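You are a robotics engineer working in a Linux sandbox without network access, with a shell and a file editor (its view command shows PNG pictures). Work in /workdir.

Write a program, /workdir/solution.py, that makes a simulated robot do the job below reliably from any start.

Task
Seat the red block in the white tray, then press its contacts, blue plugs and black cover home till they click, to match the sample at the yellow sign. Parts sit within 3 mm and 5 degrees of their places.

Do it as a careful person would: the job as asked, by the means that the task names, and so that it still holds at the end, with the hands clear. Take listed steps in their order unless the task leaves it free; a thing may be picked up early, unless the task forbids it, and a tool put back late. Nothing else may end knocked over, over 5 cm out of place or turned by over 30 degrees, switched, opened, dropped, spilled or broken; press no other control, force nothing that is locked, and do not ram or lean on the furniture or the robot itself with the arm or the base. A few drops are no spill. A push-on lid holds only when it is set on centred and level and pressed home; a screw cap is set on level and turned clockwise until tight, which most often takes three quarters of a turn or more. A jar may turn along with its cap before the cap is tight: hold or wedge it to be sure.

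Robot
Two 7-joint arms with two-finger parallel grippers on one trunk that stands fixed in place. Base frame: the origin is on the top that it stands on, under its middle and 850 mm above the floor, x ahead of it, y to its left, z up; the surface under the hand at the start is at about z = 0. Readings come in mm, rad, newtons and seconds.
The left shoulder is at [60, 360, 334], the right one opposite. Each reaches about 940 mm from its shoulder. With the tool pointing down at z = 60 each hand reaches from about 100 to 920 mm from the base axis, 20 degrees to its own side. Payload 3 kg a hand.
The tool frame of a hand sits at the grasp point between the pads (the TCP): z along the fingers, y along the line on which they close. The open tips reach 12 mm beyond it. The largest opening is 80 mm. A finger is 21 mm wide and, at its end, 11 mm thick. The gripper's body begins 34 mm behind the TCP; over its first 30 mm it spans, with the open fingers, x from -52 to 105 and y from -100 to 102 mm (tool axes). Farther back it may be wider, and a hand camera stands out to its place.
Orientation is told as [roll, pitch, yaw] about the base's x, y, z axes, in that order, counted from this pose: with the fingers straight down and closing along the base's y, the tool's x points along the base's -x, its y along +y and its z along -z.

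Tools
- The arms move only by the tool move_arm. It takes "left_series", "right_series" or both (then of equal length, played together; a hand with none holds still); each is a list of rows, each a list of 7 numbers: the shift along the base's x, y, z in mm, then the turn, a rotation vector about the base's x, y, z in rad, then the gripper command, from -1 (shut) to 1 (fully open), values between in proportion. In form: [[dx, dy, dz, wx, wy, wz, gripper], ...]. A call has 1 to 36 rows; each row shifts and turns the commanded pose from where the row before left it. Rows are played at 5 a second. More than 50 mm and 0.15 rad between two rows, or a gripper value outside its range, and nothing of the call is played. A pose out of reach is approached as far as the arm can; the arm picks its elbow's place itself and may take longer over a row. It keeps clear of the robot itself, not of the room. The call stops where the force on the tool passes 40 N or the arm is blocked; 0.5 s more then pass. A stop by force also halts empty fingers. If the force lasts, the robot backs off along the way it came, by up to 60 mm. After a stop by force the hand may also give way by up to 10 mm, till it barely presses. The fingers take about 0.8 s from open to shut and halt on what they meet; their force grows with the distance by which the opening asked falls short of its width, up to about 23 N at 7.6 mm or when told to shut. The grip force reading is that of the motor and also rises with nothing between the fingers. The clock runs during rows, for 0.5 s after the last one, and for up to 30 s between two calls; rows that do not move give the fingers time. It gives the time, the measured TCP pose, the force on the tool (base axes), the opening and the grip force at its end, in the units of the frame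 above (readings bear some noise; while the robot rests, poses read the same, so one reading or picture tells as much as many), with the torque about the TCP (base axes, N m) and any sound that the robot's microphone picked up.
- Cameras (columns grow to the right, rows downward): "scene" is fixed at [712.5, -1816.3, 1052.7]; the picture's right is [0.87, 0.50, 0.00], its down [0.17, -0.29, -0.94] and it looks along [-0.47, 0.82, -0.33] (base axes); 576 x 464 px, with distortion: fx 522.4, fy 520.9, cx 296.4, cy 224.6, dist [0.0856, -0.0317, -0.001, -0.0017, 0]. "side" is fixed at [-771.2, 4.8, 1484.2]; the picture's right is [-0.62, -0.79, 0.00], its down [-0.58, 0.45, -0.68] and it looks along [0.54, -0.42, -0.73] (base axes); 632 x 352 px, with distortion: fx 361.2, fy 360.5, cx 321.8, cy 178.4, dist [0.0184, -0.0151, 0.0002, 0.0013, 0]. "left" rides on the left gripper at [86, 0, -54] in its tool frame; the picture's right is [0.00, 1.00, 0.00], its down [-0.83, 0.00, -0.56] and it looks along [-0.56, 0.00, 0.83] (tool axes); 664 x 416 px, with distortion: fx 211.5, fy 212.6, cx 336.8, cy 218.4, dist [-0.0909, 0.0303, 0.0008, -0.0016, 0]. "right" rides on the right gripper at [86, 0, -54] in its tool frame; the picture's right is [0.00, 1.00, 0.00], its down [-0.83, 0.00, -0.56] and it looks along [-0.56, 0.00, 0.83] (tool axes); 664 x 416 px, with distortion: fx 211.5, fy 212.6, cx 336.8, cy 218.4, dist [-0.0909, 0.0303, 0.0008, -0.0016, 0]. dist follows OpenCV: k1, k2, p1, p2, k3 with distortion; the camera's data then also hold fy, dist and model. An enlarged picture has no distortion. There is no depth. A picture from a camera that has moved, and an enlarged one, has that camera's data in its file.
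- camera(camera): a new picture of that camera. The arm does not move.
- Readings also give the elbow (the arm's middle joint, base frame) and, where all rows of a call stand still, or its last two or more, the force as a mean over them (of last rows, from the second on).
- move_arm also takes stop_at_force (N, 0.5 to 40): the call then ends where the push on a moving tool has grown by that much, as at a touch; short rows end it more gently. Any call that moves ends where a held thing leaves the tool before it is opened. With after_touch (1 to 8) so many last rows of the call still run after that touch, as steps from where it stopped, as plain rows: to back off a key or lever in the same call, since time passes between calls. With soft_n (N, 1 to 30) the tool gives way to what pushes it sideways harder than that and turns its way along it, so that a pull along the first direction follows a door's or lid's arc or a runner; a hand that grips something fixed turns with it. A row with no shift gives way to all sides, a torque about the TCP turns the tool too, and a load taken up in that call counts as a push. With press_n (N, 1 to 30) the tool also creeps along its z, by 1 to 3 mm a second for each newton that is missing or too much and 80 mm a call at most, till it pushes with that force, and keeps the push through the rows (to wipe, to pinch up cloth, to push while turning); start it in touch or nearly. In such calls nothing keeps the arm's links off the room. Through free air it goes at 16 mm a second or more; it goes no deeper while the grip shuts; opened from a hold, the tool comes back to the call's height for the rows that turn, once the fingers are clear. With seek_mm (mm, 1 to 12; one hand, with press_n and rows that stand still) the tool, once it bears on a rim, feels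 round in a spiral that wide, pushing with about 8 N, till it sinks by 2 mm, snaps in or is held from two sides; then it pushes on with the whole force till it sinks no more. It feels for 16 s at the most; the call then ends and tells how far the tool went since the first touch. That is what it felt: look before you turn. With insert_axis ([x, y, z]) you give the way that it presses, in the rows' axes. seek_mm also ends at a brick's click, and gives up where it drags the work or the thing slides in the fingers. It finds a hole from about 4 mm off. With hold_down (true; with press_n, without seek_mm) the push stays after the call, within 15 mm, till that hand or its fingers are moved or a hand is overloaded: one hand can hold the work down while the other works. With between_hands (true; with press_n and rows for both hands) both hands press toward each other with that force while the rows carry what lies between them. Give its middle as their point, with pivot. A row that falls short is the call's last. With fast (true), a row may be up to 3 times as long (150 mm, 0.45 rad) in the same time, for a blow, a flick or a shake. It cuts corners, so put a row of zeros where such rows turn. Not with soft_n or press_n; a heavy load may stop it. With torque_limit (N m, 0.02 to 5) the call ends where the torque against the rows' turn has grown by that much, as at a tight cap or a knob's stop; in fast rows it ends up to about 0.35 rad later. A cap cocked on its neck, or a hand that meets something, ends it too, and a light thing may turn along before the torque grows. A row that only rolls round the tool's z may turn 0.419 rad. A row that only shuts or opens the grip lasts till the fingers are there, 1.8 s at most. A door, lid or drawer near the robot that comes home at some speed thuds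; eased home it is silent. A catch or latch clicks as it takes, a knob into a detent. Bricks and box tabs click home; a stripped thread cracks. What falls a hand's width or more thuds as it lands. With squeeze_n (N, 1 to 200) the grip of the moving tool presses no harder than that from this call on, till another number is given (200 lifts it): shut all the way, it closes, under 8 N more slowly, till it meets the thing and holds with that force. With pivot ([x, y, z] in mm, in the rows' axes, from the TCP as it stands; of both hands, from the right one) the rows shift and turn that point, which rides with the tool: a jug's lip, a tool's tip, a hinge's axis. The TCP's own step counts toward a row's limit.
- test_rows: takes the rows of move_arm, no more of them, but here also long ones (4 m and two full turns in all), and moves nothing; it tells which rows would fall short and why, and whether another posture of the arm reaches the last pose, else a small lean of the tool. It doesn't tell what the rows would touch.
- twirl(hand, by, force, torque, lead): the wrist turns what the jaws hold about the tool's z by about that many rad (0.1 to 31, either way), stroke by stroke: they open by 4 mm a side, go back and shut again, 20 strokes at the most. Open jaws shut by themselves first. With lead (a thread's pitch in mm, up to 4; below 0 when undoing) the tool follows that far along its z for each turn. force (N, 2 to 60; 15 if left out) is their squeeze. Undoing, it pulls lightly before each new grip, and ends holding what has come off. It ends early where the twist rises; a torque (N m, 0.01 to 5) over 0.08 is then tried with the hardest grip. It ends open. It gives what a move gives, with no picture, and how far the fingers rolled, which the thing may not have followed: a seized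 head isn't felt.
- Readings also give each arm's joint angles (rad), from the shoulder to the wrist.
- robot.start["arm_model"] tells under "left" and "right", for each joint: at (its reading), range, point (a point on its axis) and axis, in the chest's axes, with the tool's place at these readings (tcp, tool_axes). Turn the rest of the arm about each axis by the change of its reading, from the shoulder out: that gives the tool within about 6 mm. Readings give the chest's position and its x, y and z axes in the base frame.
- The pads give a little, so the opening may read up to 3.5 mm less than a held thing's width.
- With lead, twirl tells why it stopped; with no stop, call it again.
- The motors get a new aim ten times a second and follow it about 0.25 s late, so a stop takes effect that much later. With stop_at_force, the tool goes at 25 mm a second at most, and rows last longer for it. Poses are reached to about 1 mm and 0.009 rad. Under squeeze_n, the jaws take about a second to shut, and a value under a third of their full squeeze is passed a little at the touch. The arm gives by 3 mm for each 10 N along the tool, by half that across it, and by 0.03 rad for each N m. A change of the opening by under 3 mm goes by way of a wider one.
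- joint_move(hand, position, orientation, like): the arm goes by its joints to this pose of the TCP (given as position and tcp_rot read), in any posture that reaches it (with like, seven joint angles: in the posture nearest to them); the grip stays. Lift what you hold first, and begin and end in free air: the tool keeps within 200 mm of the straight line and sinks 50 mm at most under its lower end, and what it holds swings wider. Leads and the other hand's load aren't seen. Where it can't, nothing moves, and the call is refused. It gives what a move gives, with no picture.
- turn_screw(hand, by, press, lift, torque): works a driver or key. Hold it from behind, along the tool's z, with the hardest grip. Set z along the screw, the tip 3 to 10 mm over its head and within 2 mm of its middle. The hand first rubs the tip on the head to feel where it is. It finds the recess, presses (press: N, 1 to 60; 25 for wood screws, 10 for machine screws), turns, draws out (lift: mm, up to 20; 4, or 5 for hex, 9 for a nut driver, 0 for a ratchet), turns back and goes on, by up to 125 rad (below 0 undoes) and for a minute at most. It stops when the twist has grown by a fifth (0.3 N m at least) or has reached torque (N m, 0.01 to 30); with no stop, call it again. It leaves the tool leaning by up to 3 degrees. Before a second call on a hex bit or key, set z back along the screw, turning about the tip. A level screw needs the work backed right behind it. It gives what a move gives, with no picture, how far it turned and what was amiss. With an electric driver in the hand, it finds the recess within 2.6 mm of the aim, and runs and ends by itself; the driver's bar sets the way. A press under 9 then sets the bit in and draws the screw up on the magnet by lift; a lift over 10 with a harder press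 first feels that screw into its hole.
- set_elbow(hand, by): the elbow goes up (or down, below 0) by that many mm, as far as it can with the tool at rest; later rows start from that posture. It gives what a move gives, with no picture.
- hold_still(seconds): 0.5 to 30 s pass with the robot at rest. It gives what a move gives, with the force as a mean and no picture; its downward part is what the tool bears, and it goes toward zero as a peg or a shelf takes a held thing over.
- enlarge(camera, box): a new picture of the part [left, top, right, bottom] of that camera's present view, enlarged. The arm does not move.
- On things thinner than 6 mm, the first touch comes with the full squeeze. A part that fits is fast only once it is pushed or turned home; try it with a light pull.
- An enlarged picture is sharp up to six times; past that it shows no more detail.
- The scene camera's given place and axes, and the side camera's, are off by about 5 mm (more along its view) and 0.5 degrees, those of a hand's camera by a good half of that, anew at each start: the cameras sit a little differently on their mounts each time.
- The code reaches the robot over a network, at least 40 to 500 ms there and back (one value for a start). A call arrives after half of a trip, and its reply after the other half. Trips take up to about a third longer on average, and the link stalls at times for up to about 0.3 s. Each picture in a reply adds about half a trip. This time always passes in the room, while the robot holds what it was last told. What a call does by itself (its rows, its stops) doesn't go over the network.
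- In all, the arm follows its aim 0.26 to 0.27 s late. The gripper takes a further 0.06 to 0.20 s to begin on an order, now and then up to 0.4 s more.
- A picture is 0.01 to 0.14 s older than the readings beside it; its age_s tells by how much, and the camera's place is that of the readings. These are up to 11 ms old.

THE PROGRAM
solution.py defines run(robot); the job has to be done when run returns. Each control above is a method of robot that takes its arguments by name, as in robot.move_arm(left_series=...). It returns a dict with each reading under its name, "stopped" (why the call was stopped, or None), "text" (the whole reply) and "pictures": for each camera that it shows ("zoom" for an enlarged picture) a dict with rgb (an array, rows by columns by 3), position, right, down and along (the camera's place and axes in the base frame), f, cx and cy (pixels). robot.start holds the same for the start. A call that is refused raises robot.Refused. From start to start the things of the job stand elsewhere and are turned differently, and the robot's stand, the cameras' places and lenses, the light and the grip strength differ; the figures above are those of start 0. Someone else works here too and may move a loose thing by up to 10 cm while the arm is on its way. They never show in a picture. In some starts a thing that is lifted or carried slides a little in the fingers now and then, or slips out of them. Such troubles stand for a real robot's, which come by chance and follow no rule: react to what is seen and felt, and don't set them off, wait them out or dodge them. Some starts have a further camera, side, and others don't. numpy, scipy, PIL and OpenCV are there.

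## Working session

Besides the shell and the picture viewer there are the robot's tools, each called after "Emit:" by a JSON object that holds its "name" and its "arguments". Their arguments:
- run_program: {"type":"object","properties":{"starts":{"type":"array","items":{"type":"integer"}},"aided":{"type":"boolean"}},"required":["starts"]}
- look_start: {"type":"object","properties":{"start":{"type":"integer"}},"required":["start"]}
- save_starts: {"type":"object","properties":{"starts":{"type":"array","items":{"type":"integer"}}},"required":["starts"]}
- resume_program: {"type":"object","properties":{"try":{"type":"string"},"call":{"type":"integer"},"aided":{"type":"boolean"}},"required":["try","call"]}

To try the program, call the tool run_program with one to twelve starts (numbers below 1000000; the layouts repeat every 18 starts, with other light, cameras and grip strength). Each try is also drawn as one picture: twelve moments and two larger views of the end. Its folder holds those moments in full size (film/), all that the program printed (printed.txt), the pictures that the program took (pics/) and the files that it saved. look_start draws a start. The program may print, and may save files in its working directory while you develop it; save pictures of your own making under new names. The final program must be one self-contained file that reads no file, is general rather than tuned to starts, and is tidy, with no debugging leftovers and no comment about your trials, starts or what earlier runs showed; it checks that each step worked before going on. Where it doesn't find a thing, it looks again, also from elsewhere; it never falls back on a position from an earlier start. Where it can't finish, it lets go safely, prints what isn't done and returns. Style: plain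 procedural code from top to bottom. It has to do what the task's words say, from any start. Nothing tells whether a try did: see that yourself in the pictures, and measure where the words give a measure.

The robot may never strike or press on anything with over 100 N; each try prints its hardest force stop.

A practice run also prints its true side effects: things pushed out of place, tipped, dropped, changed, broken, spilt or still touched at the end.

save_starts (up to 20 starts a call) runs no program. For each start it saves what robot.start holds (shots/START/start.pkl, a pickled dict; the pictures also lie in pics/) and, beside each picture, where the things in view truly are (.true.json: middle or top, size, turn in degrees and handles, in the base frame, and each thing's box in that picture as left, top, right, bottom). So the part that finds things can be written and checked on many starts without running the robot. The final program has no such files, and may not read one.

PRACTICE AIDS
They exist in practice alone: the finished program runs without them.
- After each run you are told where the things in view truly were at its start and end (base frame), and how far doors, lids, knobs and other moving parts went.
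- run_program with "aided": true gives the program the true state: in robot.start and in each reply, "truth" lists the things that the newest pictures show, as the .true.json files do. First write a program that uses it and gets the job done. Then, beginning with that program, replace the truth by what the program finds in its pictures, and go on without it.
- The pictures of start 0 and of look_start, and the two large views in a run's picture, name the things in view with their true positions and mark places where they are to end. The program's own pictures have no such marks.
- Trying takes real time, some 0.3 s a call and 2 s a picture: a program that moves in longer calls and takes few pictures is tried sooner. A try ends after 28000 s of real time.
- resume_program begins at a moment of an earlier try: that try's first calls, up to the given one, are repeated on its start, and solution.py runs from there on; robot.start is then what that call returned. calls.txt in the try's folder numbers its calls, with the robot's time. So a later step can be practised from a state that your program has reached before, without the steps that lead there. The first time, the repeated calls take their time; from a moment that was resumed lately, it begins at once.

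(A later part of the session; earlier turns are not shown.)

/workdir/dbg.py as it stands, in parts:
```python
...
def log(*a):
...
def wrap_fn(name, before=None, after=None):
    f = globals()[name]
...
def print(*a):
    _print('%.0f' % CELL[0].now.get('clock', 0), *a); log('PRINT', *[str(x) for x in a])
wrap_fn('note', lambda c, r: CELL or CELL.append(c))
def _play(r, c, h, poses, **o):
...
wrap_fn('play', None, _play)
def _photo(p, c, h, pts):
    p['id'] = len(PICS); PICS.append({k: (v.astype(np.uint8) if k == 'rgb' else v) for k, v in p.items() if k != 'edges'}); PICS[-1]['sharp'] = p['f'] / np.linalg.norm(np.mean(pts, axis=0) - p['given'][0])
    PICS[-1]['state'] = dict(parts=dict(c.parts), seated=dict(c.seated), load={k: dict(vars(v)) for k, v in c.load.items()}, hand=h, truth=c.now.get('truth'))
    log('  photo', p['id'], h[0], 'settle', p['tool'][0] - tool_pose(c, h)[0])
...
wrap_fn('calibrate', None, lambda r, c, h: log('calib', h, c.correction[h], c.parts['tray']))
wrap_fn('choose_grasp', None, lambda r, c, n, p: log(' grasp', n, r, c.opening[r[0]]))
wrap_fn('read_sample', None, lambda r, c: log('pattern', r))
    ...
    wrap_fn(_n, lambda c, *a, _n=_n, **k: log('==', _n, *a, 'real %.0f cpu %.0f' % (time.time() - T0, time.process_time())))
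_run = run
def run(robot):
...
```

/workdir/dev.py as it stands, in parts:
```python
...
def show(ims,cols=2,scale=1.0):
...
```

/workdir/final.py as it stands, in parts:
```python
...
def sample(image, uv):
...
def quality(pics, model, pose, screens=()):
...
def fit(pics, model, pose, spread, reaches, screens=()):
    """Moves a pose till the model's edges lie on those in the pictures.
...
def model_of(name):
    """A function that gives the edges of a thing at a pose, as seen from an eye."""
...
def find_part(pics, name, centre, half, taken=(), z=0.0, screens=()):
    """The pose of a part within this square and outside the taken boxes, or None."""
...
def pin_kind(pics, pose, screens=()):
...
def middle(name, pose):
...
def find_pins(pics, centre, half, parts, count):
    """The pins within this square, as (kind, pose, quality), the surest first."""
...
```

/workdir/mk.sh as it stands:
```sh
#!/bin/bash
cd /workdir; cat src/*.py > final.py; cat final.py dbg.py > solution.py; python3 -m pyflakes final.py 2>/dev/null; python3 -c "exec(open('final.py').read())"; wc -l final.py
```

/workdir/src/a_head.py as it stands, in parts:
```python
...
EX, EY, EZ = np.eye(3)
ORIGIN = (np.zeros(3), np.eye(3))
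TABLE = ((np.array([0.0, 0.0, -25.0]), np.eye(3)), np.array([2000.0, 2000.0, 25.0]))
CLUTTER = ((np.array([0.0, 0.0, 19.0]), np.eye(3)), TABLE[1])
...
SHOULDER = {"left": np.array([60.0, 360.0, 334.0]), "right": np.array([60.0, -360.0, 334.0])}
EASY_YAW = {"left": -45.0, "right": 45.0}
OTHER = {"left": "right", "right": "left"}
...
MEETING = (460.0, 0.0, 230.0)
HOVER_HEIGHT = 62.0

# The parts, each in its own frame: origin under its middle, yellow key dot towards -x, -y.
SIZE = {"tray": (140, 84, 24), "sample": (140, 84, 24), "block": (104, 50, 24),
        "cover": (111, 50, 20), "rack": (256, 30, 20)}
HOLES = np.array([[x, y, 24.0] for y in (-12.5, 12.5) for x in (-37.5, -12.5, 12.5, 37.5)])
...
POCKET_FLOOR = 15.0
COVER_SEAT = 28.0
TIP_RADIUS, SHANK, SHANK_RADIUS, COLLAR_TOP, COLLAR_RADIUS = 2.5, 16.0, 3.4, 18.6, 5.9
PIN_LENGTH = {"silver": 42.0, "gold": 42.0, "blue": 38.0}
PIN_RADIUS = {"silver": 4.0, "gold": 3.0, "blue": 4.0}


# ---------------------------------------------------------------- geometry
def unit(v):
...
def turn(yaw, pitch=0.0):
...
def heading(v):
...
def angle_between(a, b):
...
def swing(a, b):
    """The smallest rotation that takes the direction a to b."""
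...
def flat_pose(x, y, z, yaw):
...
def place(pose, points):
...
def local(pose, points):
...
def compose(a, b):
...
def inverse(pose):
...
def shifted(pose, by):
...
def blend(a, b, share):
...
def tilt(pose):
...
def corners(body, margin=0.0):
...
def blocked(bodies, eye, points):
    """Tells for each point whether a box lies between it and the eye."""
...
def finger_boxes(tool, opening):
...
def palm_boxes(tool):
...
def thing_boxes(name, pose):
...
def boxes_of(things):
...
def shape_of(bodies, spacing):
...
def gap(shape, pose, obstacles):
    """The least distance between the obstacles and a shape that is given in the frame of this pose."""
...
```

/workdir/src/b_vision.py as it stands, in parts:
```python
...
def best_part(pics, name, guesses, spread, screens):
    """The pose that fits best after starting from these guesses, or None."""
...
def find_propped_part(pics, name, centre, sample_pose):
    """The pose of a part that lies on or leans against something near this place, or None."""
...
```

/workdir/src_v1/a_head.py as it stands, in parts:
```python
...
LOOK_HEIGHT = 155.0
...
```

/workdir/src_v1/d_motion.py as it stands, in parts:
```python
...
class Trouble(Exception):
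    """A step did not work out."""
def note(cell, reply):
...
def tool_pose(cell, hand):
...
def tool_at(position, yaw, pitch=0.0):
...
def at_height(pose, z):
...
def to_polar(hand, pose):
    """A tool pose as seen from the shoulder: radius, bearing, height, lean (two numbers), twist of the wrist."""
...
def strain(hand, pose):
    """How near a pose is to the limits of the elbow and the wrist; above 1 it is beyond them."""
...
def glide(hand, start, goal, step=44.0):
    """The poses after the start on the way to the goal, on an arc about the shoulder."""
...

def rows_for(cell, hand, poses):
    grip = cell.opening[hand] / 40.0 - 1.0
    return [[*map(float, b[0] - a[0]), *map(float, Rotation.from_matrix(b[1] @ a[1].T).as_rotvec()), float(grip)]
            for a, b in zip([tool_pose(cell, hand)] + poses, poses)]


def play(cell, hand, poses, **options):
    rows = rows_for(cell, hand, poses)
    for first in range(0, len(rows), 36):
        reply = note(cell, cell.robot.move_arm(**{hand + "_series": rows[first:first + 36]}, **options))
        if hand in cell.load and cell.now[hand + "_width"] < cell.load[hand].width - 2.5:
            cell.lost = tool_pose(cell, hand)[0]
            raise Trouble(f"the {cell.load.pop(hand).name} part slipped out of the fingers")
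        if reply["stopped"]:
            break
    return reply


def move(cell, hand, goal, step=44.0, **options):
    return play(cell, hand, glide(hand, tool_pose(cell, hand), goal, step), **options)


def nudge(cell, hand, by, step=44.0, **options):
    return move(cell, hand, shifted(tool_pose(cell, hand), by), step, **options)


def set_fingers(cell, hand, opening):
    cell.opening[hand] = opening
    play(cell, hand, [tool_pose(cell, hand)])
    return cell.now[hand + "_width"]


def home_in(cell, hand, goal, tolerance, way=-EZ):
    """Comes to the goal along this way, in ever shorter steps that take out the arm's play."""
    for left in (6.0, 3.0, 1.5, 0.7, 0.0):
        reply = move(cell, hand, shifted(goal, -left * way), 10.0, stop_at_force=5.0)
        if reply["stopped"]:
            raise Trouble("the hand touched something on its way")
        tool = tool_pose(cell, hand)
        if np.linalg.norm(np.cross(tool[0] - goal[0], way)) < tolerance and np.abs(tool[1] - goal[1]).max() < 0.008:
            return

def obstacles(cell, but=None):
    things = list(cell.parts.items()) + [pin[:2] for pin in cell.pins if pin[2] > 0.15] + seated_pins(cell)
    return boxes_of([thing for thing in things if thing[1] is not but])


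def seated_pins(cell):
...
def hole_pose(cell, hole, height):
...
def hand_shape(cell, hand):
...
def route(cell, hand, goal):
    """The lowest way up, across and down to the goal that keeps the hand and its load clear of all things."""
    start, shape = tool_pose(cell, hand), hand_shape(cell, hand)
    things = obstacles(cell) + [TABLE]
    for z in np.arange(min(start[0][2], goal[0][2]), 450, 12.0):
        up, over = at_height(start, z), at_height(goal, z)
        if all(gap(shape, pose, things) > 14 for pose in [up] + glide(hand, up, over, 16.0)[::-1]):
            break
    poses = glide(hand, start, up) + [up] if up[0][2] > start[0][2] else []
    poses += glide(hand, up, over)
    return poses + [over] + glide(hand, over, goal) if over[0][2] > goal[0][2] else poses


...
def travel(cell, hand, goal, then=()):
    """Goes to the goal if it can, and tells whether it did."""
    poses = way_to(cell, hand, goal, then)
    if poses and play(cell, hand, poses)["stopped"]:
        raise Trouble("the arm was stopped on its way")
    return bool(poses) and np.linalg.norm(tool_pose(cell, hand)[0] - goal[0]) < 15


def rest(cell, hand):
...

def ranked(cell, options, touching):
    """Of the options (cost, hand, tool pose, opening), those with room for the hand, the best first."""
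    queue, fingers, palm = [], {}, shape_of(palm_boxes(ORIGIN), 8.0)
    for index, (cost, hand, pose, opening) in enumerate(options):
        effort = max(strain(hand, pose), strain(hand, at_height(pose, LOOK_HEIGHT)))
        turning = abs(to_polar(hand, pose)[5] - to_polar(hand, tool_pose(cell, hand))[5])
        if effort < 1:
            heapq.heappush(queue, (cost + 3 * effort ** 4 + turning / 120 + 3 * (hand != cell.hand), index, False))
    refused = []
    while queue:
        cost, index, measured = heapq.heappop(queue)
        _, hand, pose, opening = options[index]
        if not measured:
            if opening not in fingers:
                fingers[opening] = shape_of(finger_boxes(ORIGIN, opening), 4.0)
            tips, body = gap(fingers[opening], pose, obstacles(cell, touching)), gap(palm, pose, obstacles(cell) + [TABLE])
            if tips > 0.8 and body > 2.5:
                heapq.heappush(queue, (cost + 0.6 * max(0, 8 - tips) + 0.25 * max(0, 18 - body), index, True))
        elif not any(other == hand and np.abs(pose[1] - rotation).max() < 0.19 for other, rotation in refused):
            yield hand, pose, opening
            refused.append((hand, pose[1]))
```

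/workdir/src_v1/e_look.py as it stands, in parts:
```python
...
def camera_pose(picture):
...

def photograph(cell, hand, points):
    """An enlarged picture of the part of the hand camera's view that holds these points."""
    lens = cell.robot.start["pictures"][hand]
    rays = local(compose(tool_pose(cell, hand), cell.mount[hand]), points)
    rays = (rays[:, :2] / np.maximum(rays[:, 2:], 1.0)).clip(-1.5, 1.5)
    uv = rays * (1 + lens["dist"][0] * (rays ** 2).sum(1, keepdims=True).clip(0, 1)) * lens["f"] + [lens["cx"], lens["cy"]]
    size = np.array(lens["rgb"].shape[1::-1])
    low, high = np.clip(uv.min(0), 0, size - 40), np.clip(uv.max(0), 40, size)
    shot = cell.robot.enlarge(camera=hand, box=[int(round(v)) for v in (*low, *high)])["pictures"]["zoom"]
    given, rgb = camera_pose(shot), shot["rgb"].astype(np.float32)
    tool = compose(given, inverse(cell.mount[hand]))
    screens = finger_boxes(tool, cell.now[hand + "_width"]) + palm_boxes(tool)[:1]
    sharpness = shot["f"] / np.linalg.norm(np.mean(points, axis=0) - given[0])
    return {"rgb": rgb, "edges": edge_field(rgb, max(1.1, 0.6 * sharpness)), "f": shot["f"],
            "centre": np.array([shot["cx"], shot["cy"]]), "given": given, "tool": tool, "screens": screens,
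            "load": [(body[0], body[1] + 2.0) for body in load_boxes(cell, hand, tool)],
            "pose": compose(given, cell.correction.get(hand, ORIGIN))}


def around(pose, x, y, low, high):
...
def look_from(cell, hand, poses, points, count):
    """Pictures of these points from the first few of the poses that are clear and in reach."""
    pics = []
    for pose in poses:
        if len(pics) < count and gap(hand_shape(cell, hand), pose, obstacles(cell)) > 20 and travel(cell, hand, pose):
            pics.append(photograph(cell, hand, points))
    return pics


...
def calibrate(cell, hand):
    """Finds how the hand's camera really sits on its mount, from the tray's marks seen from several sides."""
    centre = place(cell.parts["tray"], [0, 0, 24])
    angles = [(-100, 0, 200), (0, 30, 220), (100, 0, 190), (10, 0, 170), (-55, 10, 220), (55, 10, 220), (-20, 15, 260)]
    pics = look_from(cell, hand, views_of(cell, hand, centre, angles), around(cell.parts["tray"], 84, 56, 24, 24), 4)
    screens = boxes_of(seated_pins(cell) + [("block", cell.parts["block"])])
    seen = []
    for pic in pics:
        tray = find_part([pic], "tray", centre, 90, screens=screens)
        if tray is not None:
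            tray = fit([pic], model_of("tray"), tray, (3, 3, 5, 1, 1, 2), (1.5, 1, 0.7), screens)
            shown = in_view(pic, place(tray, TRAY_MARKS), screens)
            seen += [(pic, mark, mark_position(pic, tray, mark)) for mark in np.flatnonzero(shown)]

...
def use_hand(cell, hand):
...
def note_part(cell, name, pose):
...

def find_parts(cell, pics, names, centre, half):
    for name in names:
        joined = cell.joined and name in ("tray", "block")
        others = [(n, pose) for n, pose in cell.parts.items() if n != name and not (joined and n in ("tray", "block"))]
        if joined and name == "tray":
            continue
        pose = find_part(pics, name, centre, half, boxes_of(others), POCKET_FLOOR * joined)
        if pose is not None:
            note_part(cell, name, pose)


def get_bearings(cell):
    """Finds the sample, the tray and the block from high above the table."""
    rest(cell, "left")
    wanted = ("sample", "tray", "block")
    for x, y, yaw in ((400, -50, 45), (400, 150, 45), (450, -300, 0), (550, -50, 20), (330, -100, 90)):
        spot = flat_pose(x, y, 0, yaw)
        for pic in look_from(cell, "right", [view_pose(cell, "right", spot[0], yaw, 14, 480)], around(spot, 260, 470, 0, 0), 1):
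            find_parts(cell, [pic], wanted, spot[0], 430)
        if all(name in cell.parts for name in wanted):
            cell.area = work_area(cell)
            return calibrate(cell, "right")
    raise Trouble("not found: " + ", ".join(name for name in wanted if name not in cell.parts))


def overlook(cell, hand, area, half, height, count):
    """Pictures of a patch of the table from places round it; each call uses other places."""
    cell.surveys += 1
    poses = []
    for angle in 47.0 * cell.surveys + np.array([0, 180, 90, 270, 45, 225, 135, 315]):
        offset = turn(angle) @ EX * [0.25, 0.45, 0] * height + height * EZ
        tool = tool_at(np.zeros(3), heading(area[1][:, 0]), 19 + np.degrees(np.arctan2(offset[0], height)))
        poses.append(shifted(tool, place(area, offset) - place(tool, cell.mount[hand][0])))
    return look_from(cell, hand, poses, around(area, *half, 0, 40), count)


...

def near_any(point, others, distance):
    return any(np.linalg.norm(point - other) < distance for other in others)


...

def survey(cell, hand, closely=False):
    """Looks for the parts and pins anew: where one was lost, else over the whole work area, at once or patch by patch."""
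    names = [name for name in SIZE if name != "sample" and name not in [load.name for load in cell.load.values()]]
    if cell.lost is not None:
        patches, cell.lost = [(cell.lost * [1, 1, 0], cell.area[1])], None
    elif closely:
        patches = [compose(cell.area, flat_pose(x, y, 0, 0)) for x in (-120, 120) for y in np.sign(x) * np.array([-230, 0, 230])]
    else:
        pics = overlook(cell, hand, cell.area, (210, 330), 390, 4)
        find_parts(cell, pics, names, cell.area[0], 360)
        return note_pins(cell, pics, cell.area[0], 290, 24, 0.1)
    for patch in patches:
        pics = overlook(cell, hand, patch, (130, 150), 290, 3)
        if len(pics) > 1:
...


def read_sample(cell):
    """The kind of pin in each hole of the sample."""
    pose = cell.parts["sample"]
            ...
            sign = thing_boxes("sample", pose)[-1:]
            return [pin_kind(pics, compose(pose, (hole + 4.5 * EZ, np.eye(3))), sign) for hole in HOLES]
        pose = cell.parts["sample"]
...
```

View /tmp/m.png

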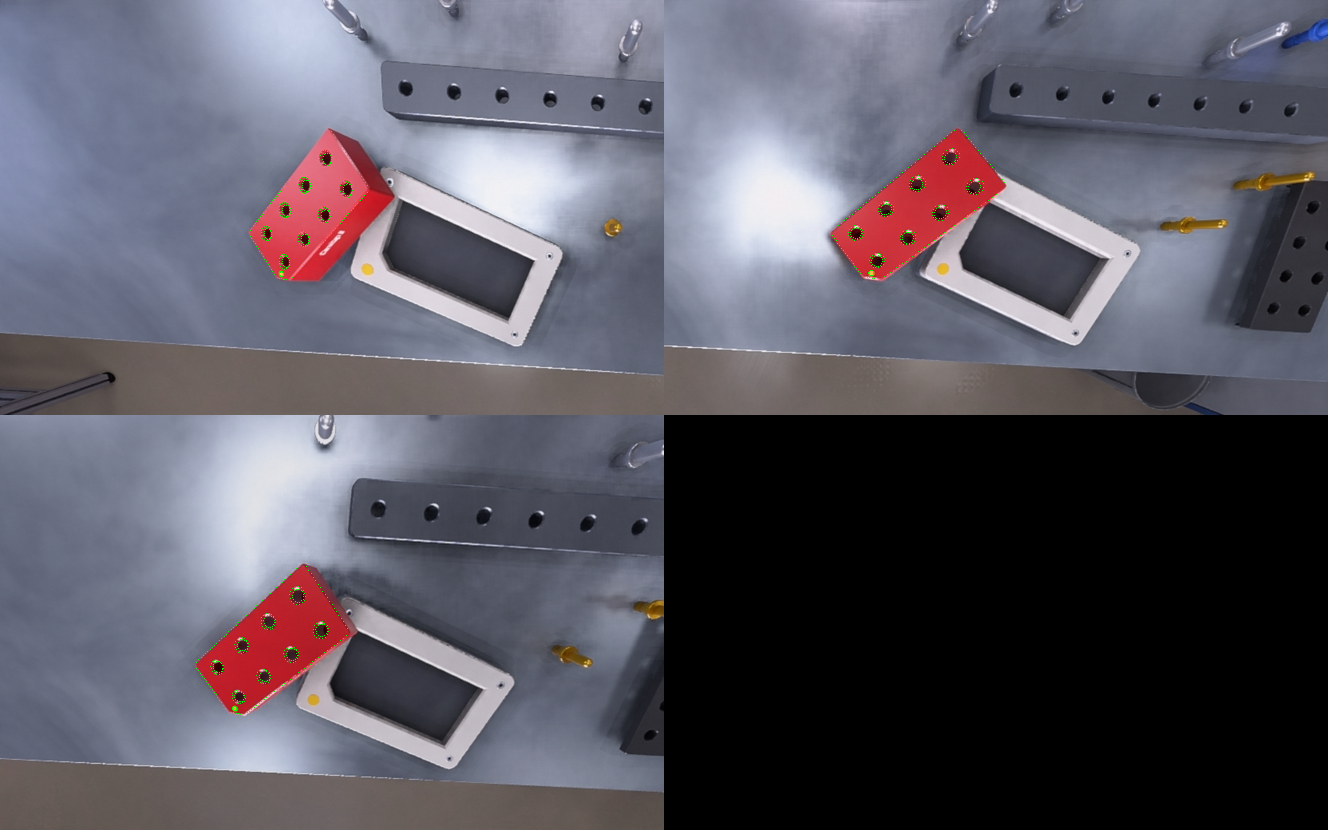

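```bash
cd /workdir; python3 - <<'EOF'
def sub(f,a,b):
    s=open(f).read(); assert s.count(a)==1,(f,a,s.count(a)); open(f,'w').write(s.replace(a,b))
D='src/d_motion.py'
s=open(D).read(); i=s.index('def rows_for'); j=s.index('def obstacles')
s=s[:i]+'''def rows_for(cell, hand, poses):
    grip = cell.opening[hand] / 40.0 - 1.0
    return [[*map(float, b[0] - a[0]), *map(float, Rotation.from_matrix(b[1] @ a[1].T).as_rotvec()), float(grip)]
            for a, b in zip([cell.aimed[hand]] + poses, poses)]


def play(cell, hand, poses, **options):
    """Moves through these poses and tells whether the move was stopped.

    The arm's play is mostly random, so the next move makes up for only a part of what this one missed.
    """
    rows = rows_for(cell, hand, poses)
    for first in range(0, len(rows), 36):
        stopped = note(cell, cell.robot.move_arm(**{hand + "_series": rows[first:first + 36]}, **options))["stopped"]
        if stopped:
            break
    tool = tool_pose(cell, hand)
    missed = stopped or np.linalg.norm(tool[0] - poses[-1][0]) > 4 or angle_between(tool[1][:, 0], poses[-1][1][:, 0]) > 2
    cell.aimed[hand] = tool if missed else blend(poses[-1], tool, 0.4)
    if hand in cell.load and cell.now[hand + "_width"] < cell.load[hand].width - 2.5:
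        cell.lost = load_pose(cell, hand)[0]
        del cell.load[hand]
        raise Trouble("it slipped out of the fingers")
    return bool(stopped)


def move(cell, hand, goal, step=44.0, **options):
    return play(cell, hand, glide(hand, cell.aimed[hand], goal, step), **options)


def nudge(cell, hand, by, step=44.0, **options):
    return move(cell, hand, shifted(cell.aimed[hand], by), step, **options)


def set_fingers(cell, hand, opening):
    cell.opening[hand] = min(opening, 80.0)
    play(cell, hand, [cell.aimed[hand]])
    return cell.now[hand + "_width"]


def load_pose(cell, hand):
    return compose(tool_pose(cell, hand), cell.load[hand].pose)


'''+s[j:]
open(D,'w').write(s)
sub(D,'''    start, shape = tool_pose(cell, hand), hand_shape(cell, hand)
    things = obstacles(cell) + [TABLE]
    for z in np.arange(min(start[0][2], goal[0][2]), 450, 12.0):
        up, over = at_height(start, z), at_height(goal, z)
        if all(gap(shape, pose, things) > 14 for''','''    start, shape = cell.aimed[hand], hand_shape(cell, hand)
    things = obstacles(cell) + [CLUTTER]
    for z in np.arange(min(start[0][2], goal[0][2]), 450, 8.0):
        up, over = at_height(start, z), at_height(goal, z)
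        if all(gap(shape, pose, things) > 12 for''')
sub(D,'''if poses and play(cell, hand, poses)["stopped"]:''','''if poses and play(cell, hand, poses):''')
sub(D,'''def ranked(cell, options, touching):
    """Of the options (cost, hand, tool pose, opening), those with room for the hand, the best first."""
    queue, fingers, palm = [], {}, shape_of(palm_boxes(ORIGIN), 8.0)
    for index, (cost, hand, pose, opening) in enumerate(options):
        effort = max(strain(hand, pose), strain(hand, at_height(pose, LOOK_HEIGHT)))''','''def ranked(cell, options, touching, room=0.8):
    """Of the options (cost, hand, tool pose, opening), those with room for the hand, the best first."""
    queue, fingers, palm = [], {}, shape_of(palm_boxes(ORIGIN), 8.0)
    for index, (cost, hand, pose, opening) in enumerate(options):
        effort = max(strain(hand, pose), strain(hand, at_height(pose, 115.0)))''')
sub(D,'''            tips, body = gap(fingers[opening], pose, obstacles(cell, touching)), gap(palm, pose, obstacles(cell) + [TABLE])
            if tips > 0.8 and body > 2.5:''','''            tips, body = gap(fingers[opening], pose, obstacles(cell, touching)), gap(palm, pose, obstacles(cell) + [TABLE])
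            if tips > room and body > 2.5 and place(pose, fingers[opening][1])[:, 2].min() > 0.5:''')

E='src/e_look.py'
sub(E,'''def photograph(cell, hand, points):''','''def note_mount(cell, hand, picture):
    """Adds a picture's pose to the running mean of where the camera sits on the tool."""
    cell.photos[hand] += 1
    mount = compose(inverse(tool_pose(cell, hand)), camera_pose(picture))
    cell.mount[hand] = blend(cell.mount.get(hand, mount), mount, 1 / cell.photos[hand])


def photograph(cell, hand, points):''')
sub(E,'''    given, rgb = camera_pose(shot)''','''    note_mount(cell, hand, shot)
    given, rgb = camera_pose(shot)''')
sub(E,'''    """Pictures of these points from the first few of the poses that are clear and in reach."""
    pics = []
    for pose in poses:
        if len(pics) < count and gap(hand_shape(cell, hand), pose, obstacles(cell)) > 20 and travel(cell, hand, pose):
            pics.append(photograph(cell, hand, points))
    return pics
''','''    """Pictures of these points from the first few of the poses that are clear, in reach and well apart."""
    pics = []
    for pose in poses:
        if len(pics) == count:
            break
        fresh = not near_any(place(pose, cell.mount[hand][0]), [pic["given"][0] for pic in pics], 85)
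        if fresh and gap(hand_shape(cell, hand), pose, obstacles(cell)) > 20 and travel(cell, hand, pose):
            pics.append(photograph(cell, hand, points))
    return pics


def close_views(cell, hand, spot):
    """Tool poses from which the camera sees this spot from close by, the handiest first."""
    tool, parts, views = tool_pose(cell, hand), boxes_of(cell.parts.items()), []
    yaw = heading(spot - SHOULDER[hand]) + EASY_YAW[hand] + to_polar(hand, tool)[5]
    for twist, pitch, back, side in itertools.product(range(-135, 181, 45), (0, -20, 20), (90, 30, 140), (60, -60, 0, 130, -130)):
        eye = spot + turn(yaw + twist) @ [-back, side, 175.0]
        pose = tool_at(np.zeros(3), yaw + twist, pitch)
        pose = shifted(pose, eye - place(pose, cell.mount[hand][0]))
        x, y, z = local(compose(pose, cell.mount[hand]), spot)
        fingers = [(body[0], body[1] + 6) for body in finger_boxes(pose, cell.opening[hand])]
        if abs(x) < z and -0.6 * z < y < 0.4 * z and not blocked(parts + fingers, eye, spot):
            turning = abs(to_polar(hand, pose)[5] - to_polar(hand, tool)[5])
            views.append((turning / 90 + abs(pitch) / 15 + abs(np.hypot(back, side) - 110) / 25
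                          + 3 * strain(hand, pose) ** 4 + np.linalg.norm(pose[0] - tool[0]) / 1000, pose))
    return [pose for _, pose in sorted(views, key=lambda view: view[0]) if strain(hand, pose) < 0.97]


def inspect(cell, spot, points):
    """Two close pictures of these points, from different sides."""
    for hand in (cell.hand, OTHER[cell.hand]):
        use_hand(cell, hand)
        pics = look_from(cell, hand, close_views(cell, hand, spot), points, 2)
        if len(pics) == 2:
            return pics
    return []
''')
sub(E,'''    screens = boxes_of(seated_pins(cell) + [("block", cell.parts["block"])])''','''    screens = boxes_of(seated_pins(cell) + [part for part in cell.parts.items() if part[0] == "block"])''')
s=open(E).read(); i=s.index('def find_parts'); j=s.index('def get_bearings')
s=s[:i]+'''def find_parts(cell, pics, names, centre, half):
    for name in names:
        pair = ("tray", "block") if cell.joined and name == "block" else (name,)
        others = [part for part in cell.parts.items() if part[0] not in pair]
        pose = find_part(pics, name, centre, half, boxes_of(others), POCKET_FLOOR * (len(pair) - 1))
        if pose is not None:
            note_part(cell, name, pose)


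'''+s[j:]
i=s.index('def overlook'); j=s.index('def near_any')
s=s[:i]+'''def overlook(cell, area, half, height, count):
    """Pictures of a patch of the table from places round it; each call uses other places."""
    cell.surveys += 1
    hand, poses = cell.hand, []
    area = min((area, compose(area, flat_pose(0, 0, 0, 180))),
               key=lambda frame: abs(to_polar(hand, tool_at(frame[0], heading(frame[1][:, 0])))[5]))
    for angle in 47.0 * cell.surveys + np.array([0, 180, 90, 270, 45, 225, 135, 315]):
        offset = turn(angle) @ EX * [0.25, 0.45, 0] * height + height * EZ
        tool = tool_at(np.zeros(3), heading(area[1][:, 0]), 19 + np.degrees(np.arctan2(offset[0], height)))
        poses.append(shifted(tool, place(area, offset) - place(tool, cell.mount[hand][0])))
    pics = look_from(cell, hand, poses, around(area, *half, 0, 40), count)
    return pics if len(pics) > 1 else []


def note_pins(cell, pics, centre, half, count, least):
    """Replaces what is known of the loose pins in this square by what the pictures show."""
    known = [pose for kind, pose, _ in cell.pins if np.abs(middle(kind, pose) - centre)[:2].max() < half]
    found = [(kind, pose, score) for kind, pose, score in find_pins(pics, centre, half, cell.parts, count, known)
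             if score > (SURE if near_any(middle(kind, pose), cell.empty, 10) else least)]
    fresh = [middle(*pin[:2]) for pin in found]
    cell.pins = found + [pin for pin in cell.pins if np.abs(middle(*pin[:2]) - centre)[:2].max() > half - 12
                         and not near_any(middle(*pin[:2]), fresh, 10)]


'''+s[j:]
i=s.index('def survey'); j=s.index('def read_sample')
s=s[:i]+'''def missing_parts(cell):
    held = [load.name for load in cell.load.values()]
    return [name for name in ("block", "cover") if name not in cell.parts and name not in held]


def survey(cell):
    """Looks for the parts and pins anew, over the whole work area at once."""
    use_hand(cell, "right")
    pics = overlook(cell, cell.area, (210, 330), 390, 4)
    if pics:
        held = [load.name for load in cell.load.values()] + ["sample"] + ["tray"] * cell.joined
        find_parts(cell, pics, [name for name in SIZE if name not in held], cell.area[0], 360)
        note_pins(cell, pics, cell.area[0], 290, 24, 0.1)


def search_patch(cell, spot):
    """Looks more closely round one spot, also for parts that do not lie flat."""
    pics = overlook(cell, (spot * [1, 1, 0], cell.area[1]), (130, 150), 290, 3)
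    if pics:
        find_parts(cell, pics, missing_parts(cell), spot, 190)
        for name in missing_parts(cell):
            pose = find_propped_part(pics, name, spot, cell.parts["sample"])
            if pose is not None:
                cell.parts[name] = pose
        note_pins(cell, pics, spot, 135, 14, 0.15)


def search(cell, round_):
    """Looks where something was lost; else over the whole work area, at once or patch by patch in turn."""
    if cell.lost is not None:
        spot, cell.lost = cell.lost, None
        search_patch(cell, spot)
    elif round_ % 3 < 2:
        survey(cell)
    else:
        for x, y in ((-120, 230), (-120, 0), (-120, -230), (120, -230), (120, 0), (120, 230)):
            search_patch(cell, place(cell.area, [x, y, 0]))


'''+s[j:]
open(E,'w').write(s)
sub('src/a_head.py','''HOVER_HEIGHT = 62.0
''','''HOVER_HEIGHT = 62.0
SURE = 0.33
''')
EOF
cat > src/f_skills.py <<'EOF'


# ---------------------------------------------------------------- picking up

def tip_depth(pitch):
    """How far below the TCP the lowest corner of the fingers lies."""
    return 12.0 * np.cos(np.radians(pitch)) + 10.5 * abs(np.sin(np.radians(pitch)))


def upright(pose, point, share=1.0):
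    """The pose after it has been turned about one of its points towards the vertical."""
    rotation = blend(pose, (pose[0], swing(pose[1][:, 2], EZ) @ pose[1]), share)[1]
    return place(pose, point) - rotation @ point, rotation


def part_grasps(name, pose):
    shares, lifts = ((0, 0.5, 1), (0, 4)) if tilt(pose) > 4 or pose[0][2] > 4 else ((0,), (0,))
    for share, lift, yaw, x, pitch, opening in itertools.product(
            shares, lifts, (0, 180), (0, -12, 12, -24, 24), (0, -15, 15), (68, 58)):
        frame = upright(pose, np.array([x, 0, 17.0]), share)
        tool = compose(frame, tool_at((x, 0, FINGERTIPS_AT[name] + lift + tip_depth(pitch)), yaw, pitch))
        askew = abs(90 - angle_between(tool[1][:, 1], pose[1][:, 2]))
        if askew < 13 and angle_between(tool[1][:, 2], -pose[1][:, 2]) < 25:
            yield abs(x) / 8 + abs(pitch) / 4 + (opening < 60) + 3 * share + lift / 2 + askew / 5, tool, opening


def pin_grasps(kind, pose):
    if tilt(pose) > 45:
        spot = place(pose, [0, 0, 4.0])
        for opening in (24, 16, 11):
            yield 8 - opening / 3, tool_at([*spot[:2], max(13.3, spot[2] + 7)], heading(pose[1][:, 2])), opening
        return
    frame = pose if tilt(pose) > 3 else upright(pose, np.array([0, 0, 26.0]))
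    for yaw, pitch, opening in itertools.product(range(0, 360, 15), range(-36, 37, 12), (22, 14)):
        tool = compose(frame, tool_at((0, 0, FINGERTIPS_AT[kind] + tip_depth(pitch)), yaw, pitch))
        yield abs(pitch) / 8 + 1.5 * (opening < 20), tool, opening


def later_strain(cell, hand, name, held):
    """The cost of setting the block into the tray when it is held like this."""
    if name != "block":
        return 0.0
    effort = strain(hand, compose(shifted(cell.parts["tray"], POCKET_FLOOR * EZ), inverse(held)))
    return 3 * effort ** 4 + 50 * (effort > 0.97)


def hover_over(cell, name, pose):
    """Brings the handiest hand just above a thing, and gives that hand and its pose for the grip."""
    options = [(cost + later_strain(cell, hand, name, compose(inverse(tool), pose)), hand, tool, opening)
               for cost, tool, opening in (pin_grasps if name in PIN_LENGTH else part_grasps)(name, pose) for hand in SHOULDER]
    for hand, tool, opening in ranked(cell, options, pose):
        use_hand(cell, hand)
        cell.opening[hand] = opening
        back = -tool[1][:, 2] if name in SIZE else EZ if tilt(pose) > 45 else pose[1][:, 2]
        if travel(cell, hand, at_height(shifted(tool, 29 * back), HOVER_HEIGHT), [tool]):
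            return hand, tool
    raise Trouble("there is no room to take it")


def take(cell, name, pose, pics):
    """Grips a thing that these pictures show, after a last look at it, and gives the hand that holds it."""
    hand, tool = hover_over(cell, name, pose)
    cell.pins = [pin for pin in cell.pins if pin[1] is not pose]
    cell.parts.pop(name, None)
    model, bodies = model_of(name), thing_boxes(name, pose)
    last = photograph(cell, hand, np.concatenate([corners(body, 8.0) for body in bodies]))
    found = fit(pics + [last], model, pose, (1.5, 1.5, 1, 2, 2, 0.01 if name in PIN_LENGTH else 2), (1.5, 1, 0.7))
    if quality([last], model, fit([last], model, found, (1, 1, 0.01, 0.01, 0.01, 0.01), (1, 0.7))) < 0.25:
        cell.lost = pose[0]
        raise Trouble("it is no longer where it was")
    tool = shifted(tool, (middle(name, found) - middle(name, pose)) * [1, 1, 0])
    if move(cell, hand, tool, 8.0, stop_at_force=4.0) and tool_pose(cell, hand)[0][2] > tool[0][2] + 2.5:
        cell.lost = pose[0]
        raise Trouble("the fingers touched something on their way down")
    if name in PIN_LENGTH and tilt(found) < 3:
        found = upright(found, np.array([0, 0, 21.0]))
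    close_on(cell, hand, name, found, found[0])
    return hand


def close_on(cell, hand, name, pose, home):
    """Shuts the fingers on a thing and notes how the pads have lined it up between them."""
    position, rotation = compose(inverse(tool_pose(cell, hand)), pose)
    if name in PIN_LENGTH:
        side = unit(EY - rotation[1, 2] * rotation[:, 2])
        rotation = np.stack([np.cross(side, rotation[:, 2]), side, rotation[:, 2]], axis=1)
        width = 2 * (SHANK_RADIUS if rotation[2, 2] > -0.5 else PIN_RADIUS[name])
    else:
        width = SIZE[name][1]
    opening, measured = cell.opening[hand], set_fingers(cell, hand, 0.0)
    if not width - 3.5 < measured < width + 1.5:
        set_fingers(cell, hand, opening)
        cell.lost = home
        raise Trouble("the fingers did not close on it")
    lined = swing(rotation[:, 1], np.sign(rotation[1, 1]) * EY)
    cell.load[hand] = SimpleNamespace(name=name, pose=(lined @ position * [1, 0, 1], lined @ rotation), width=measured, home=home)


def release(cell, hand, by):
    set_fingers(cell, hand, cell.load.pop(hand).width + by)


def fetch_part(cell, name):
    for round_ in range(6):
        if name not in cell.parts:
            search(cell, round_)
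            continue
        expected = cell.parts[name]
        pics = inspect(cell, place(expected, [0, 0, SIZE[name][2] + 2]), around(expected, 72, 62, 0, 40))
        spread = (5, 5, 0.5, 0.01, 0.01, 5) if tilt(expected) < 1 and abs(expected[0][2]) < 3 else (5, 5, 3, 4, 4, 5)
        pose = best_part(pics, name, [expected], spread, ()) if pics else None
        if pose is None:
            cell.lost = cell.parts.pop(name)[0]
        else:
            cell.parts[name] = pose
            note_pins(cell, pics, pose[0], 62, 8, SURE)
            return take(cell, name, pose, pics)
    raise Trouble("it was not found")


def fetch_pin(cell, kind):
    round_ = 0
    while round_ < 6:
        choice = [pin for pin in cell.pins if pin[0] == kind and pin[2] > (0.2 if round_ < 2 else 0.1)]
        if not choice or cell.lost is not None:
            round_ += cell.lost is None
            search(cell, round_ - 1)
            continue
        expected = max(choice, key=lambda pin: min(pin[2], 0.5) - 0.1 * (tilt(pin[1]) > 45))
        spot = middle(kind, expected[1])
        pics = inspect(cell, spot, around((spot, np.eye(3)), 42, 42, -spot[2], 46 - spot[2]))
        if pics:
            note_pins(cell, pics, spot, 40, 6, SURE)
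            for name, pose, _ in cell.pins:
                if name == kind and np.linalg.norm(middle(kind, pose) - spot) < 25:
                    return take(cell, kind, pose, pics)
        cell.pins = [pin for pin in cell.pins if pin is not expected]
        cell.empty.append(spot)
    raise Trouble("no more of them were found")


def measure_load(cell, hand, pic, across, along, lean):
    """Measures how the load has slid and turned in the plane of the pads, by at most these amounts."""
    load, pic = cell.load[hand], dict(pic, load=[])
    model, best = model_of(load.name), compose(pic["tool"], load.pose)
    for ranges in (zip((across, along, lean), (1.5, 1.5, 4.0)), zip(np.minimum((across, along, lean), (1, 1, 2)), (0.5, 0.5, 1.0))):
        steps = [np.arange(-(limit // step), limit // step + 1) * step for limit, step in ranges]
        options = [compose(best, (np.array([x, 0, z]), turn(0, a))) for x, z, a in itertools.product(*steps)]
        best = max(options, key=lambda pose: quality([pic], model, pose))
    spread = (0.15 + across / 4, 0.7, 0.15 + along / 4, 1, 0.3 + lean / 6, 0.01 if load.name in PIN_LENGTH else 1)
    best = fit([pic], model, best, spread, (1.0, 0.7, 0.5, 0.4))
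    if quality([pic], model, best) < 0.25:
        return False
    load.pose = compose(inverse(pic["tool"]), best)
    return True


def hand_over(cell, giver):
    """The hand that has taken a lying pin by its shank offers its head to the other hand."""
    taker, load, side = OTHER[giver], cell.load[giver], 1 if giver == "right" else -1
    if taker not in cell.correction:
        use_hand(cell, taker)
    rest(cell, taker)
    if not travel(cell, giver, tool_at(MEETING, 90 * side, -45)):
        raise Trouble("the hands could not meet")
    pin, facing = load_pose(cell, giver), tool_at(MEETING, -90 * side, -45)[1]
    cell.opening[taker] = 22.0

    def grip_pose(back):
        return place(pin, [0, 0, FINGERTIPS_AT[load.name] + 12 + back]), swing(-facing[:, 2], pin[1][:, 2]) @ facing

    if not travel(cell, taker, grip_pose(130), [grip_pose(0)]):
        raise Trouble("the hands could not meet")
    pics = []
    for back, aside in ((70, 50), (45, 0)):
        move(cell, taker, shifted(grip_pose(back), aside * EX))
        pics.append(photograph(cell, taker, around(pin, 25, 25, -5, 50)))
    screens = finger_boxes(tool_pose(cell, giver), load.width)
    pin = fit(pics, model_of(load.name), pin, (3, 3, 3, 6, 6, 0.01), (4, 3, 2, 1, 0.7), screens)
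    try:
        if move(cell, taker, grip_pose(0), 8.0, stop_at_force=4.0):
            raise Trouble("the hands touched each other")
        close_on(cell, taker, load.name, pin, load.home)
    except Trouble:
        move(cell, taker, grip_pose(130))
        raise
    release(cell, giver, 12.0)
    nudge(cell, giver, -90 * tool_pose(cell, giver)[1][:, 2])
    use_hand(cell, taker)
    return taker


# ---------------------------------------------------------------- assembling

def holder(cell):
    return next(iter(cell.load), None)


def aim(cell, hand, target):
    """The tool pose that brings the load to the target pose."""
    return compose(target, inverse(cell.load[hand].pose))


def lower(cell, hand, goal, step, force):
    """Lowers the tool towards the goal till it meets this force, and gives the height that is left."""
    move(cell, hand, shifted(goal, -0.4 * force * EZ * (force > 5)), step, stop_at_force=force)
    return tool_pose(cell, hand)[0][2] - goal[0][2]


def refit_base(cell, pic, name):
    """Measures the tray, or the block in it, once more."""
    screens, model = boxes_of(seated_pins(cell)), model_of(name)
    pose = fit([pic], model, cell.parts[name], (3, 3, 0.1, 0.01, 0.01, 2), (2.5, 1.5, 1, 0.6, 0.5), screens)
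    if quality([pic], model, pose, screens) < 0.4:
        survey(cell)
        raise Trouble("the tray is no longer where it was")
    note_part(cell, name, pose)


def bring_over(cell, hand, base, height, yaws):
    """Carries the block or the cover over its seat, measures both, and gives the pose of the seat."""
    use_hand(cell, hand)
    name = cell.load[hand].name
    options = [(0.0, hand, aim(cell, hand, compose(cell.parts[base], flat_pose(0, 0, height + 9, yaw))), 58) for yaw in yaws]
    for _, tool, _ in ranked(cell, options, cell.parts[base], -1.0):
        back = unit(tool[1][:, 0] * [-1, -1, 0])
        if travel(cell, hand, shifted(tool, 45 * back + 60 * EZ), [shifted(tool, 40 * EZ), tool]):
            break
    else:
        put_down(cell, hand)
        raise Trouble("its seat is out of reach with this grip")
    yaw = 180 * (compose(tool, cell.load[hand].pose)[1][:, 0] @ cell.parts[base][1][:, 0] < 0)
    refit_base(cell, photograph(cell, hand, around(cell.parts[base], 76, 48, 24, 24)), base)
    seat = compose(cell.parts[base], flat_pose(0, 0, height, yaw))
    if not travel(cell, hand, aim(cell, hand, shifted(seat, 50 * EZ))):
        raise Trouble("the hand did not get there")
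    top = SIZE[name][2]
    if not measure_load(cell, hand, photograph(cell, hand, around(load_pose(cell, hand), 58, 27, top - 8, top)), 6, 12, 20):
        raise Trouble("it was not seen well in the fingers")
    return seat


def seat_block(cell):
    hand = holder(cell) or fetch_part(cell, "block")
    seat = bring_over(cell, hand, "tray", POCKET_FLOOR, [0])
    for _ in range(3):
        lower(cell, hand, aim(cell, hand, shifted(seat, 13 * EZ)), 8.0, 5.0)
        if lower(cell, hand, aim(cell, hand, seat), 2.0, 7.0) < 3.5:
            break
    else:
        raise Trouble("it did not go into the pocket")
    release(cell, hand, 9.0)
    cell.parts["block"] = seat
    pics = inspect(cell, place(seat, [0, 0, 26]), around(seat, 76, 48, 9, 24))
    found = best_part(pics, "block", [seat], (3, 3, 3, 3, 3, 3), ()) if pics else None
    if found is None or np.abs(place(found, HOLES) - place(seat, HOLES)).max() > 2.5:
        cell.lost = cell.parts.pop("block")[0]
        raise Trouble("it does not sit flat in the tray")
    cell.joined = True
    note_part(cell, "block", flat_pose(*found[0][:2], seat[0][2], heading(found[1][:, 0])))


def line_up_pin(cell, hand, hole):
    """Brings the pin over its hole and gives a picture of both."""
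    use_hand(cell, hand)
    seat = hole_pose(cell, hole, -SHANK)
    options = [(0.0, hand, aim(cell, hand, compose(seat, flat_pose(0, 0, 0, yaw))), 13) for yaw in range(0, 360, 15)]
    if not any(travel(cell, hand, shifted(tool, 56 * EZ), [tool]) for _, tool, _ in ranked(cell, options, cell.parts["block"], -1.5)):
        put_down(cell, hand)
        raise Trouble("its hole is out of reach with this grip")
    pic = photograph(cell, hand, np.r_[around(cell.parts["block"], 54, 27, 24, 24), around(load_pose(cell, hand), 10, 10, -12, 35)])
    refit_base(cell, pic, "block")
    return pic


def enter_hole(cell, hand, hole):
    """Lowers the pin a little way into its hole, and gives the tool's pose for pressing it home."""
    load, pic = cell.load[hand], line_up_pin(cell, hand, hole)
    if not (measure_load(cell, hand, pic, 0, 12, 0) or measure_load(cell, hand, pic, 9, 12, 28)):
        raise Trouble("it was not seen well in the fingers")
    for aside in (0, 0, 2.5, -2.5):
        pin = upright(load_pose(cell, hand), np.zeros(3))
        tool = aim(cell, hand, (hole_pose(cell, hole, 0.0)[0] + aside * pin[1][:, 0], pin[1]))
        if lower(cell, hand, shifted(tool, 4 * EZ), 8.0, 4.0) < 2:
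            lower(cell, hand, shifted(tool, -6 * EZ), 1.5, 3.5)
        height = load_pose(cell, hand)[0][2] - hole_pose(cell, hole, 0.0)[0][2]
        if height < -3.5:
            return shifted(tool, -SHANK * EZ)
        load.pose = compose(load.pose, (-(height + 0.5) * EZ, np.eye(3)))
        nudge(cell, hand, 15 * EZ)
        measure_load(cell, hand, photograph(cell, hand, around(load_pose(cell, hand), 12, 12, -8, 42)), 9, 1, 28)
    raise Trouble("it did not go into its hole")


def press(cell, hand, top, opening, force):
    """Presses down with the fingertips at this pose, and gives the height at which they came to rest above it."""
    options = [(0.0, hand, compose(top, tool_at(12 * EZ, yaw)), opening) for yaw in (0, 180)]
    cell.opening[hand] = opening
    for _, tool, _ in sorted(options, key=lambda option: strain(hand, option[2])):
        if travel(cell, hand, shifted(tool, 25 * EZ), [tool]):
            height = lower(cell, hand, tool, 3.0, force)
            nudge(cell, hand, 35 * EZ)
            return height
    raise Trouble("it is out of reach for pressing")


def seat_pin(cell, hole, kind):
    if hole in cell.seated:
        return press_pin(cell, cell.hand, hole)
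    hand = holder(cell) or fetch_pin(cell, kind)
    if cell.load[hand].pose[1][2, 2] > -0.5:
        hand = hand_over(cell, hand)
    tool, clicks = enter_hole(cell, hand, hole), cell.clicks
    left = lower(cell, hand, shifted(tool, -2 * EZ), 2.5, 16.0)
    if cell.clicks == clicks and left > 10:
        raise Trouble("it jammed in its hole")
    release(cell, hand, 6.0)
    cell.seated[hole] = kind
    nudge(cell, hand, 40 * EZ)
    if cell.clicks == clicks:
        press_pin(cell, hand, hole)


def press_pin(cell, hand, hole):
    clicks = cell.clicks
    head = compose(hole_pose(cell, hole, PIN_LENGTH[cell.seated[hole]] - SHANK), flat_pose(0, 0, 0, 0))
    height = press(cell, hand, head, 0.0, 22.0)
    if height < -4:
        del cell.seated[hole]
        cell.lost = head[0]
        raise Trouble("it is not in its hole")
    if cell.clicks == clicks and height > 1.2:
        raise Trouble("it did not click home")


def seat_cover(cell):
    if not cell.covered:
        hand = holder(cell) or fetch_part(cell, "cover")
        seat = bring_over(cell, hand, "block", COVER_SEAT - POCKET_FLOOR, [0, 180])
        for _ in range(3):
            lower(cell, hand, aim(cell, hand, shifted(seat, 27 * EZ)), 8.0, 5.0)
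            if lower(cell, hand, aim(cell, hand, shifted(seat, 10 * EZ)), 2.0, 4.0) < 5:
                break
        else:
            raise Trouble("it did not go over the pins")
        release(cell, hand, 9.0)
        cell.parts["cover"], cell.covered = seat, True
        nudge(cell, hand, 35 * EZ)
    seat, clicks = cell.parts["cover"], cell.clicks
    for x in (0, -30, 30):
        height = press(cell, cell.hand, compose(seat, flat_pose(x, 0, SIZE["cover"][2], 0)), 38.0, 30.0)
        if cell.clicks > clicks and height < 1.5:
            break
    pics = inspect(cell, place(seat, [0, 0, 22]), around(seat, 76, 48, -4, 37))
    found = best_part(pics, "cover", [seat], (3, 3, 3, 3, 3, 3), boxes_of(seated_pins(cell))) if pics else None
    if found is None or np.abs(place(found, HOLES) - place(seat, HOLES)).max() > 2.0:
        raise Trouble("it does not sit flat on the block")


def put_down(cell, hand):
    """Sets the load down gently where it was taken from, or else where the hand is."""
    load, pose = cell.load[hand], load_pose(cell, hand)
    if load.pose[1][2, 2] > -0.5:
        goal = tool_at([*load.home[:2], HOVER_HEIGHT], heading(load.home - SHOULDER[hand]) + EASY_YAW[hand])
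    else:
        goal = aim(cell, hand, (load.home + 15 * EZ, upright(pose, np.zeros(3))[1]))
    travel(cell, hand, goal)
    nudge(cell, hand, -(load_pose(cell, hand)[0][2] + 2) * EZ, 3.0, stop_at_force=3.5)
    cell.lost = load_pose(cell, hand)[0]
    release(cell, hand, 12.0)


# ---------------------------------------------------------------- the job

def persist(cell, what, step, *arguments):
    """Tries a step till it works, a few times at the most, and tells whether it did."""
    for _ in range(6):
        try:
            step(cell, *arguments)
            return True
        except (Trouble, cell.robot.Refused) as trouble:
            print(f"{what}: {trouble}")
    return False


def tidy_up(cell):
    for hand in list(cell.load):
        put_down(cell, hand)
    for hand in SHOULDER:
        rest(cell, hand)


def run(robot):
    cell = SimpleNamespace(
        robot=robot, now={}, aimed={}, opening={hand: 80.0 for hand in SHOULDER}, hand="right", load={}, clicks=0,
        mount={}, photos={hand: 0 for hand in SHOULDER}, correction={}, area=None, surveys=0, lost=None, empty=[],
        parts={}, pins=[], pattern=[], seated={}, joined=False, covered=False)
    note(cell, robot.start)
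    for hand in SHOULDER:
        cell.aimed[hand] = tool_pose(cell, hand)
        note_mount(cell, hand, robot.start["pictures"][hand])
    steps = [("block", seat_block), ("cover", seat_cover)]
    if all(persist(cell, "looking", step) for step in (get_bearings, survey, read_sample)):
        order = sorted(range(len(HOLES)), key=lambda hole: cell.pattern[hole] == "blue")
        steps[1:1] = [(f"{cell.pattern[hole]} pin {hole + 1}", seat_pin, hole, cell.pattern[hole]) for hole in order]
        while steps and persist(cell, *steps[0]):
            del steps[0]
    else:
        steps.insert(1, ("contacts and plugs",))
    persist(cell, "clearing the hands", tidy_up)
    print("Not done: " + ", ".join(step[0] for step in steps) if steps else "Done.")
EOF
python3 - <<'EOF'
def sub(f,a,b):
    s=open(f).read(); assert s.count(a)==1,(f,a,s.count(a)); open(f,'w').write(s.replace(a,b))
sub('/workdir/src/a_head.py','''"gold": 3.0, "blue": 4.0}
''','''"gold": 3.0, "blue": 4.0}
FINGERTIPS_AT = {"block": 10.5, "cover": 5.0, "silver": 22.0, "gold": 22.0, "blue": 21.5}
''')
sub('/workdir/src/e_look.py','''            return [pin_kind(pics, compose(pose, (hole + 4.5 * EZ, np.eye(3))), sign) for hole in HOLES]''','''            cell.pattern = [pin_kind(pics, compose(pose, (hole + 4.5 * EZ, np.eye(3))), sign) for hole in HOLES]
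            return''')
sub('/workdir/src/e_look.py','''"""The kind of pin in each hole of the sample."""''','''"""Notes the kind of pin in each hole of the sample."""''')
f='/workdir/dbg.py'
s=open(f).read(); i=s.index("wrap_fn('note'"); j=s.index('def _photo')
s=s[:i]+'''LAST = {}
def _note(c, r):
    CELL or CELL.append(c); LAST['text'] = r['text']
wrap_fn('note', _note)
def _play(r, c, h, poses, **o):
    t = tool_pose(c, h); extra = [l[:70] for l in LAST['text'].split('\\n') if not l.startswith(('left', 'right', 'chest', 'clock', 'truth'))]
    log('  play', h[0], len(poses), str(o.get('stop_at_force', '')), t, 'err', t[0] - poses[-1][0], 'F', np.array(c.now[h + '_contact_force']), 'w', c.now[h + '_width'], str(extra or ''))
wrap_fn('play', None, _play)
'''+s[j:]
i=s.index("wrap_fn('choose_grasp'"); j=s.index('_run = run')
s=s[:i]+'''wrap_fn('hover_over', None, lambda r, c, n, p: log(' grasp', n, p, r, c.opening[r[0]]))
wrap_fn('read_sample', None, lambda r, c: log('pattern', c.pattern))
wrap_fn('close_on', None, lambda r, c, h, *a: log(' closed', c.load[h].pose, c.load[h].width))
wrap_fn('measure_load', None, lambda r, c, h, p, *a: log(' held', p, str(a), r, c.load[h].pose, float(quality([dict(p, load=[])], model_of(c.load[h].name), compose(p['tool'], c.load[h].pose)))))
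wrap_fn('refit_base', None, lambda r, c, p, n: log(' base', p, c.parts[n], float(quality([p], model_of(n), c.parts[n], boxes_of(seated_pins(c))))))
wrap_fn('best_part', None, lambda r, pics, n, g, sp, sc: len(g) == 1 and log(' best_part', pics, n, r, r and float(quality(pics, model_of(n), r, sc))))
wrap_fn('find_propped_part', None, lambda r, pics, n, *a: log(' propped', pics, n, r, r and float(quality(pics, model_of(n), r))))
wrap_fn('lower', None, lambda r, *a: log(' lower', float(r)))
for _n in ('seat_block', 'seat_pin', 'seat_cover', 'survey', 'search_patch', 'hand_over', 'put_down', 'press_pin'):
    wrap_fn(_n, lambda c, *a, _n=_n, **k: log('==', _n, *a, 'real %.0f cpu %.0f' % (time.time() - T0, time.process_time())))
'''+s[j:]
s=s.replace("PICS[-1]['state'] = dict(","PICS[-1]['state'] = dict(pins=list(c.pins), ")
open(f,'w').write(s)
EOF
./mk.sh; grep -n "LOOK_HEIGHT\|look_closely\|held_pose" final.py
```

```text
1416 final.py
```

```bash
cd /workdir; python3 - <<'EOF'
def sub(f,a,b):
    s=open(f).read(); assert s.count(a)==1,(f,a,s.count(a)); open(f,'w').write(s.replace(a,b))
F='src/f_skills.py'
sub(F,'''    for aside in (0, 0, 2.5, -2.5):''','''    measured = load.pose
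    for aside in (0, 0, 2.5, -2.5):''')
sub(F,'''    raise Trouble("it did not go into its hole")''','''    load.pose = measured
    raise Trouble("it did not go into its hole")''')
EOF
./mk.sh; cat > rep.py <<'EOF'
import sys,glob,re
for d in sorted(glob.glob(f'/workdir/runs/{sys.argv[1]}_*'),key=lambda d:int(d.split('start')[1])):
    print(d.split('/')[-1],' | '.join(l.strip()[:110] for l in open(d+'/printed.txt').read().strip().split('\n')[-14:]))
EOF
```

```text
1418 final.py
```

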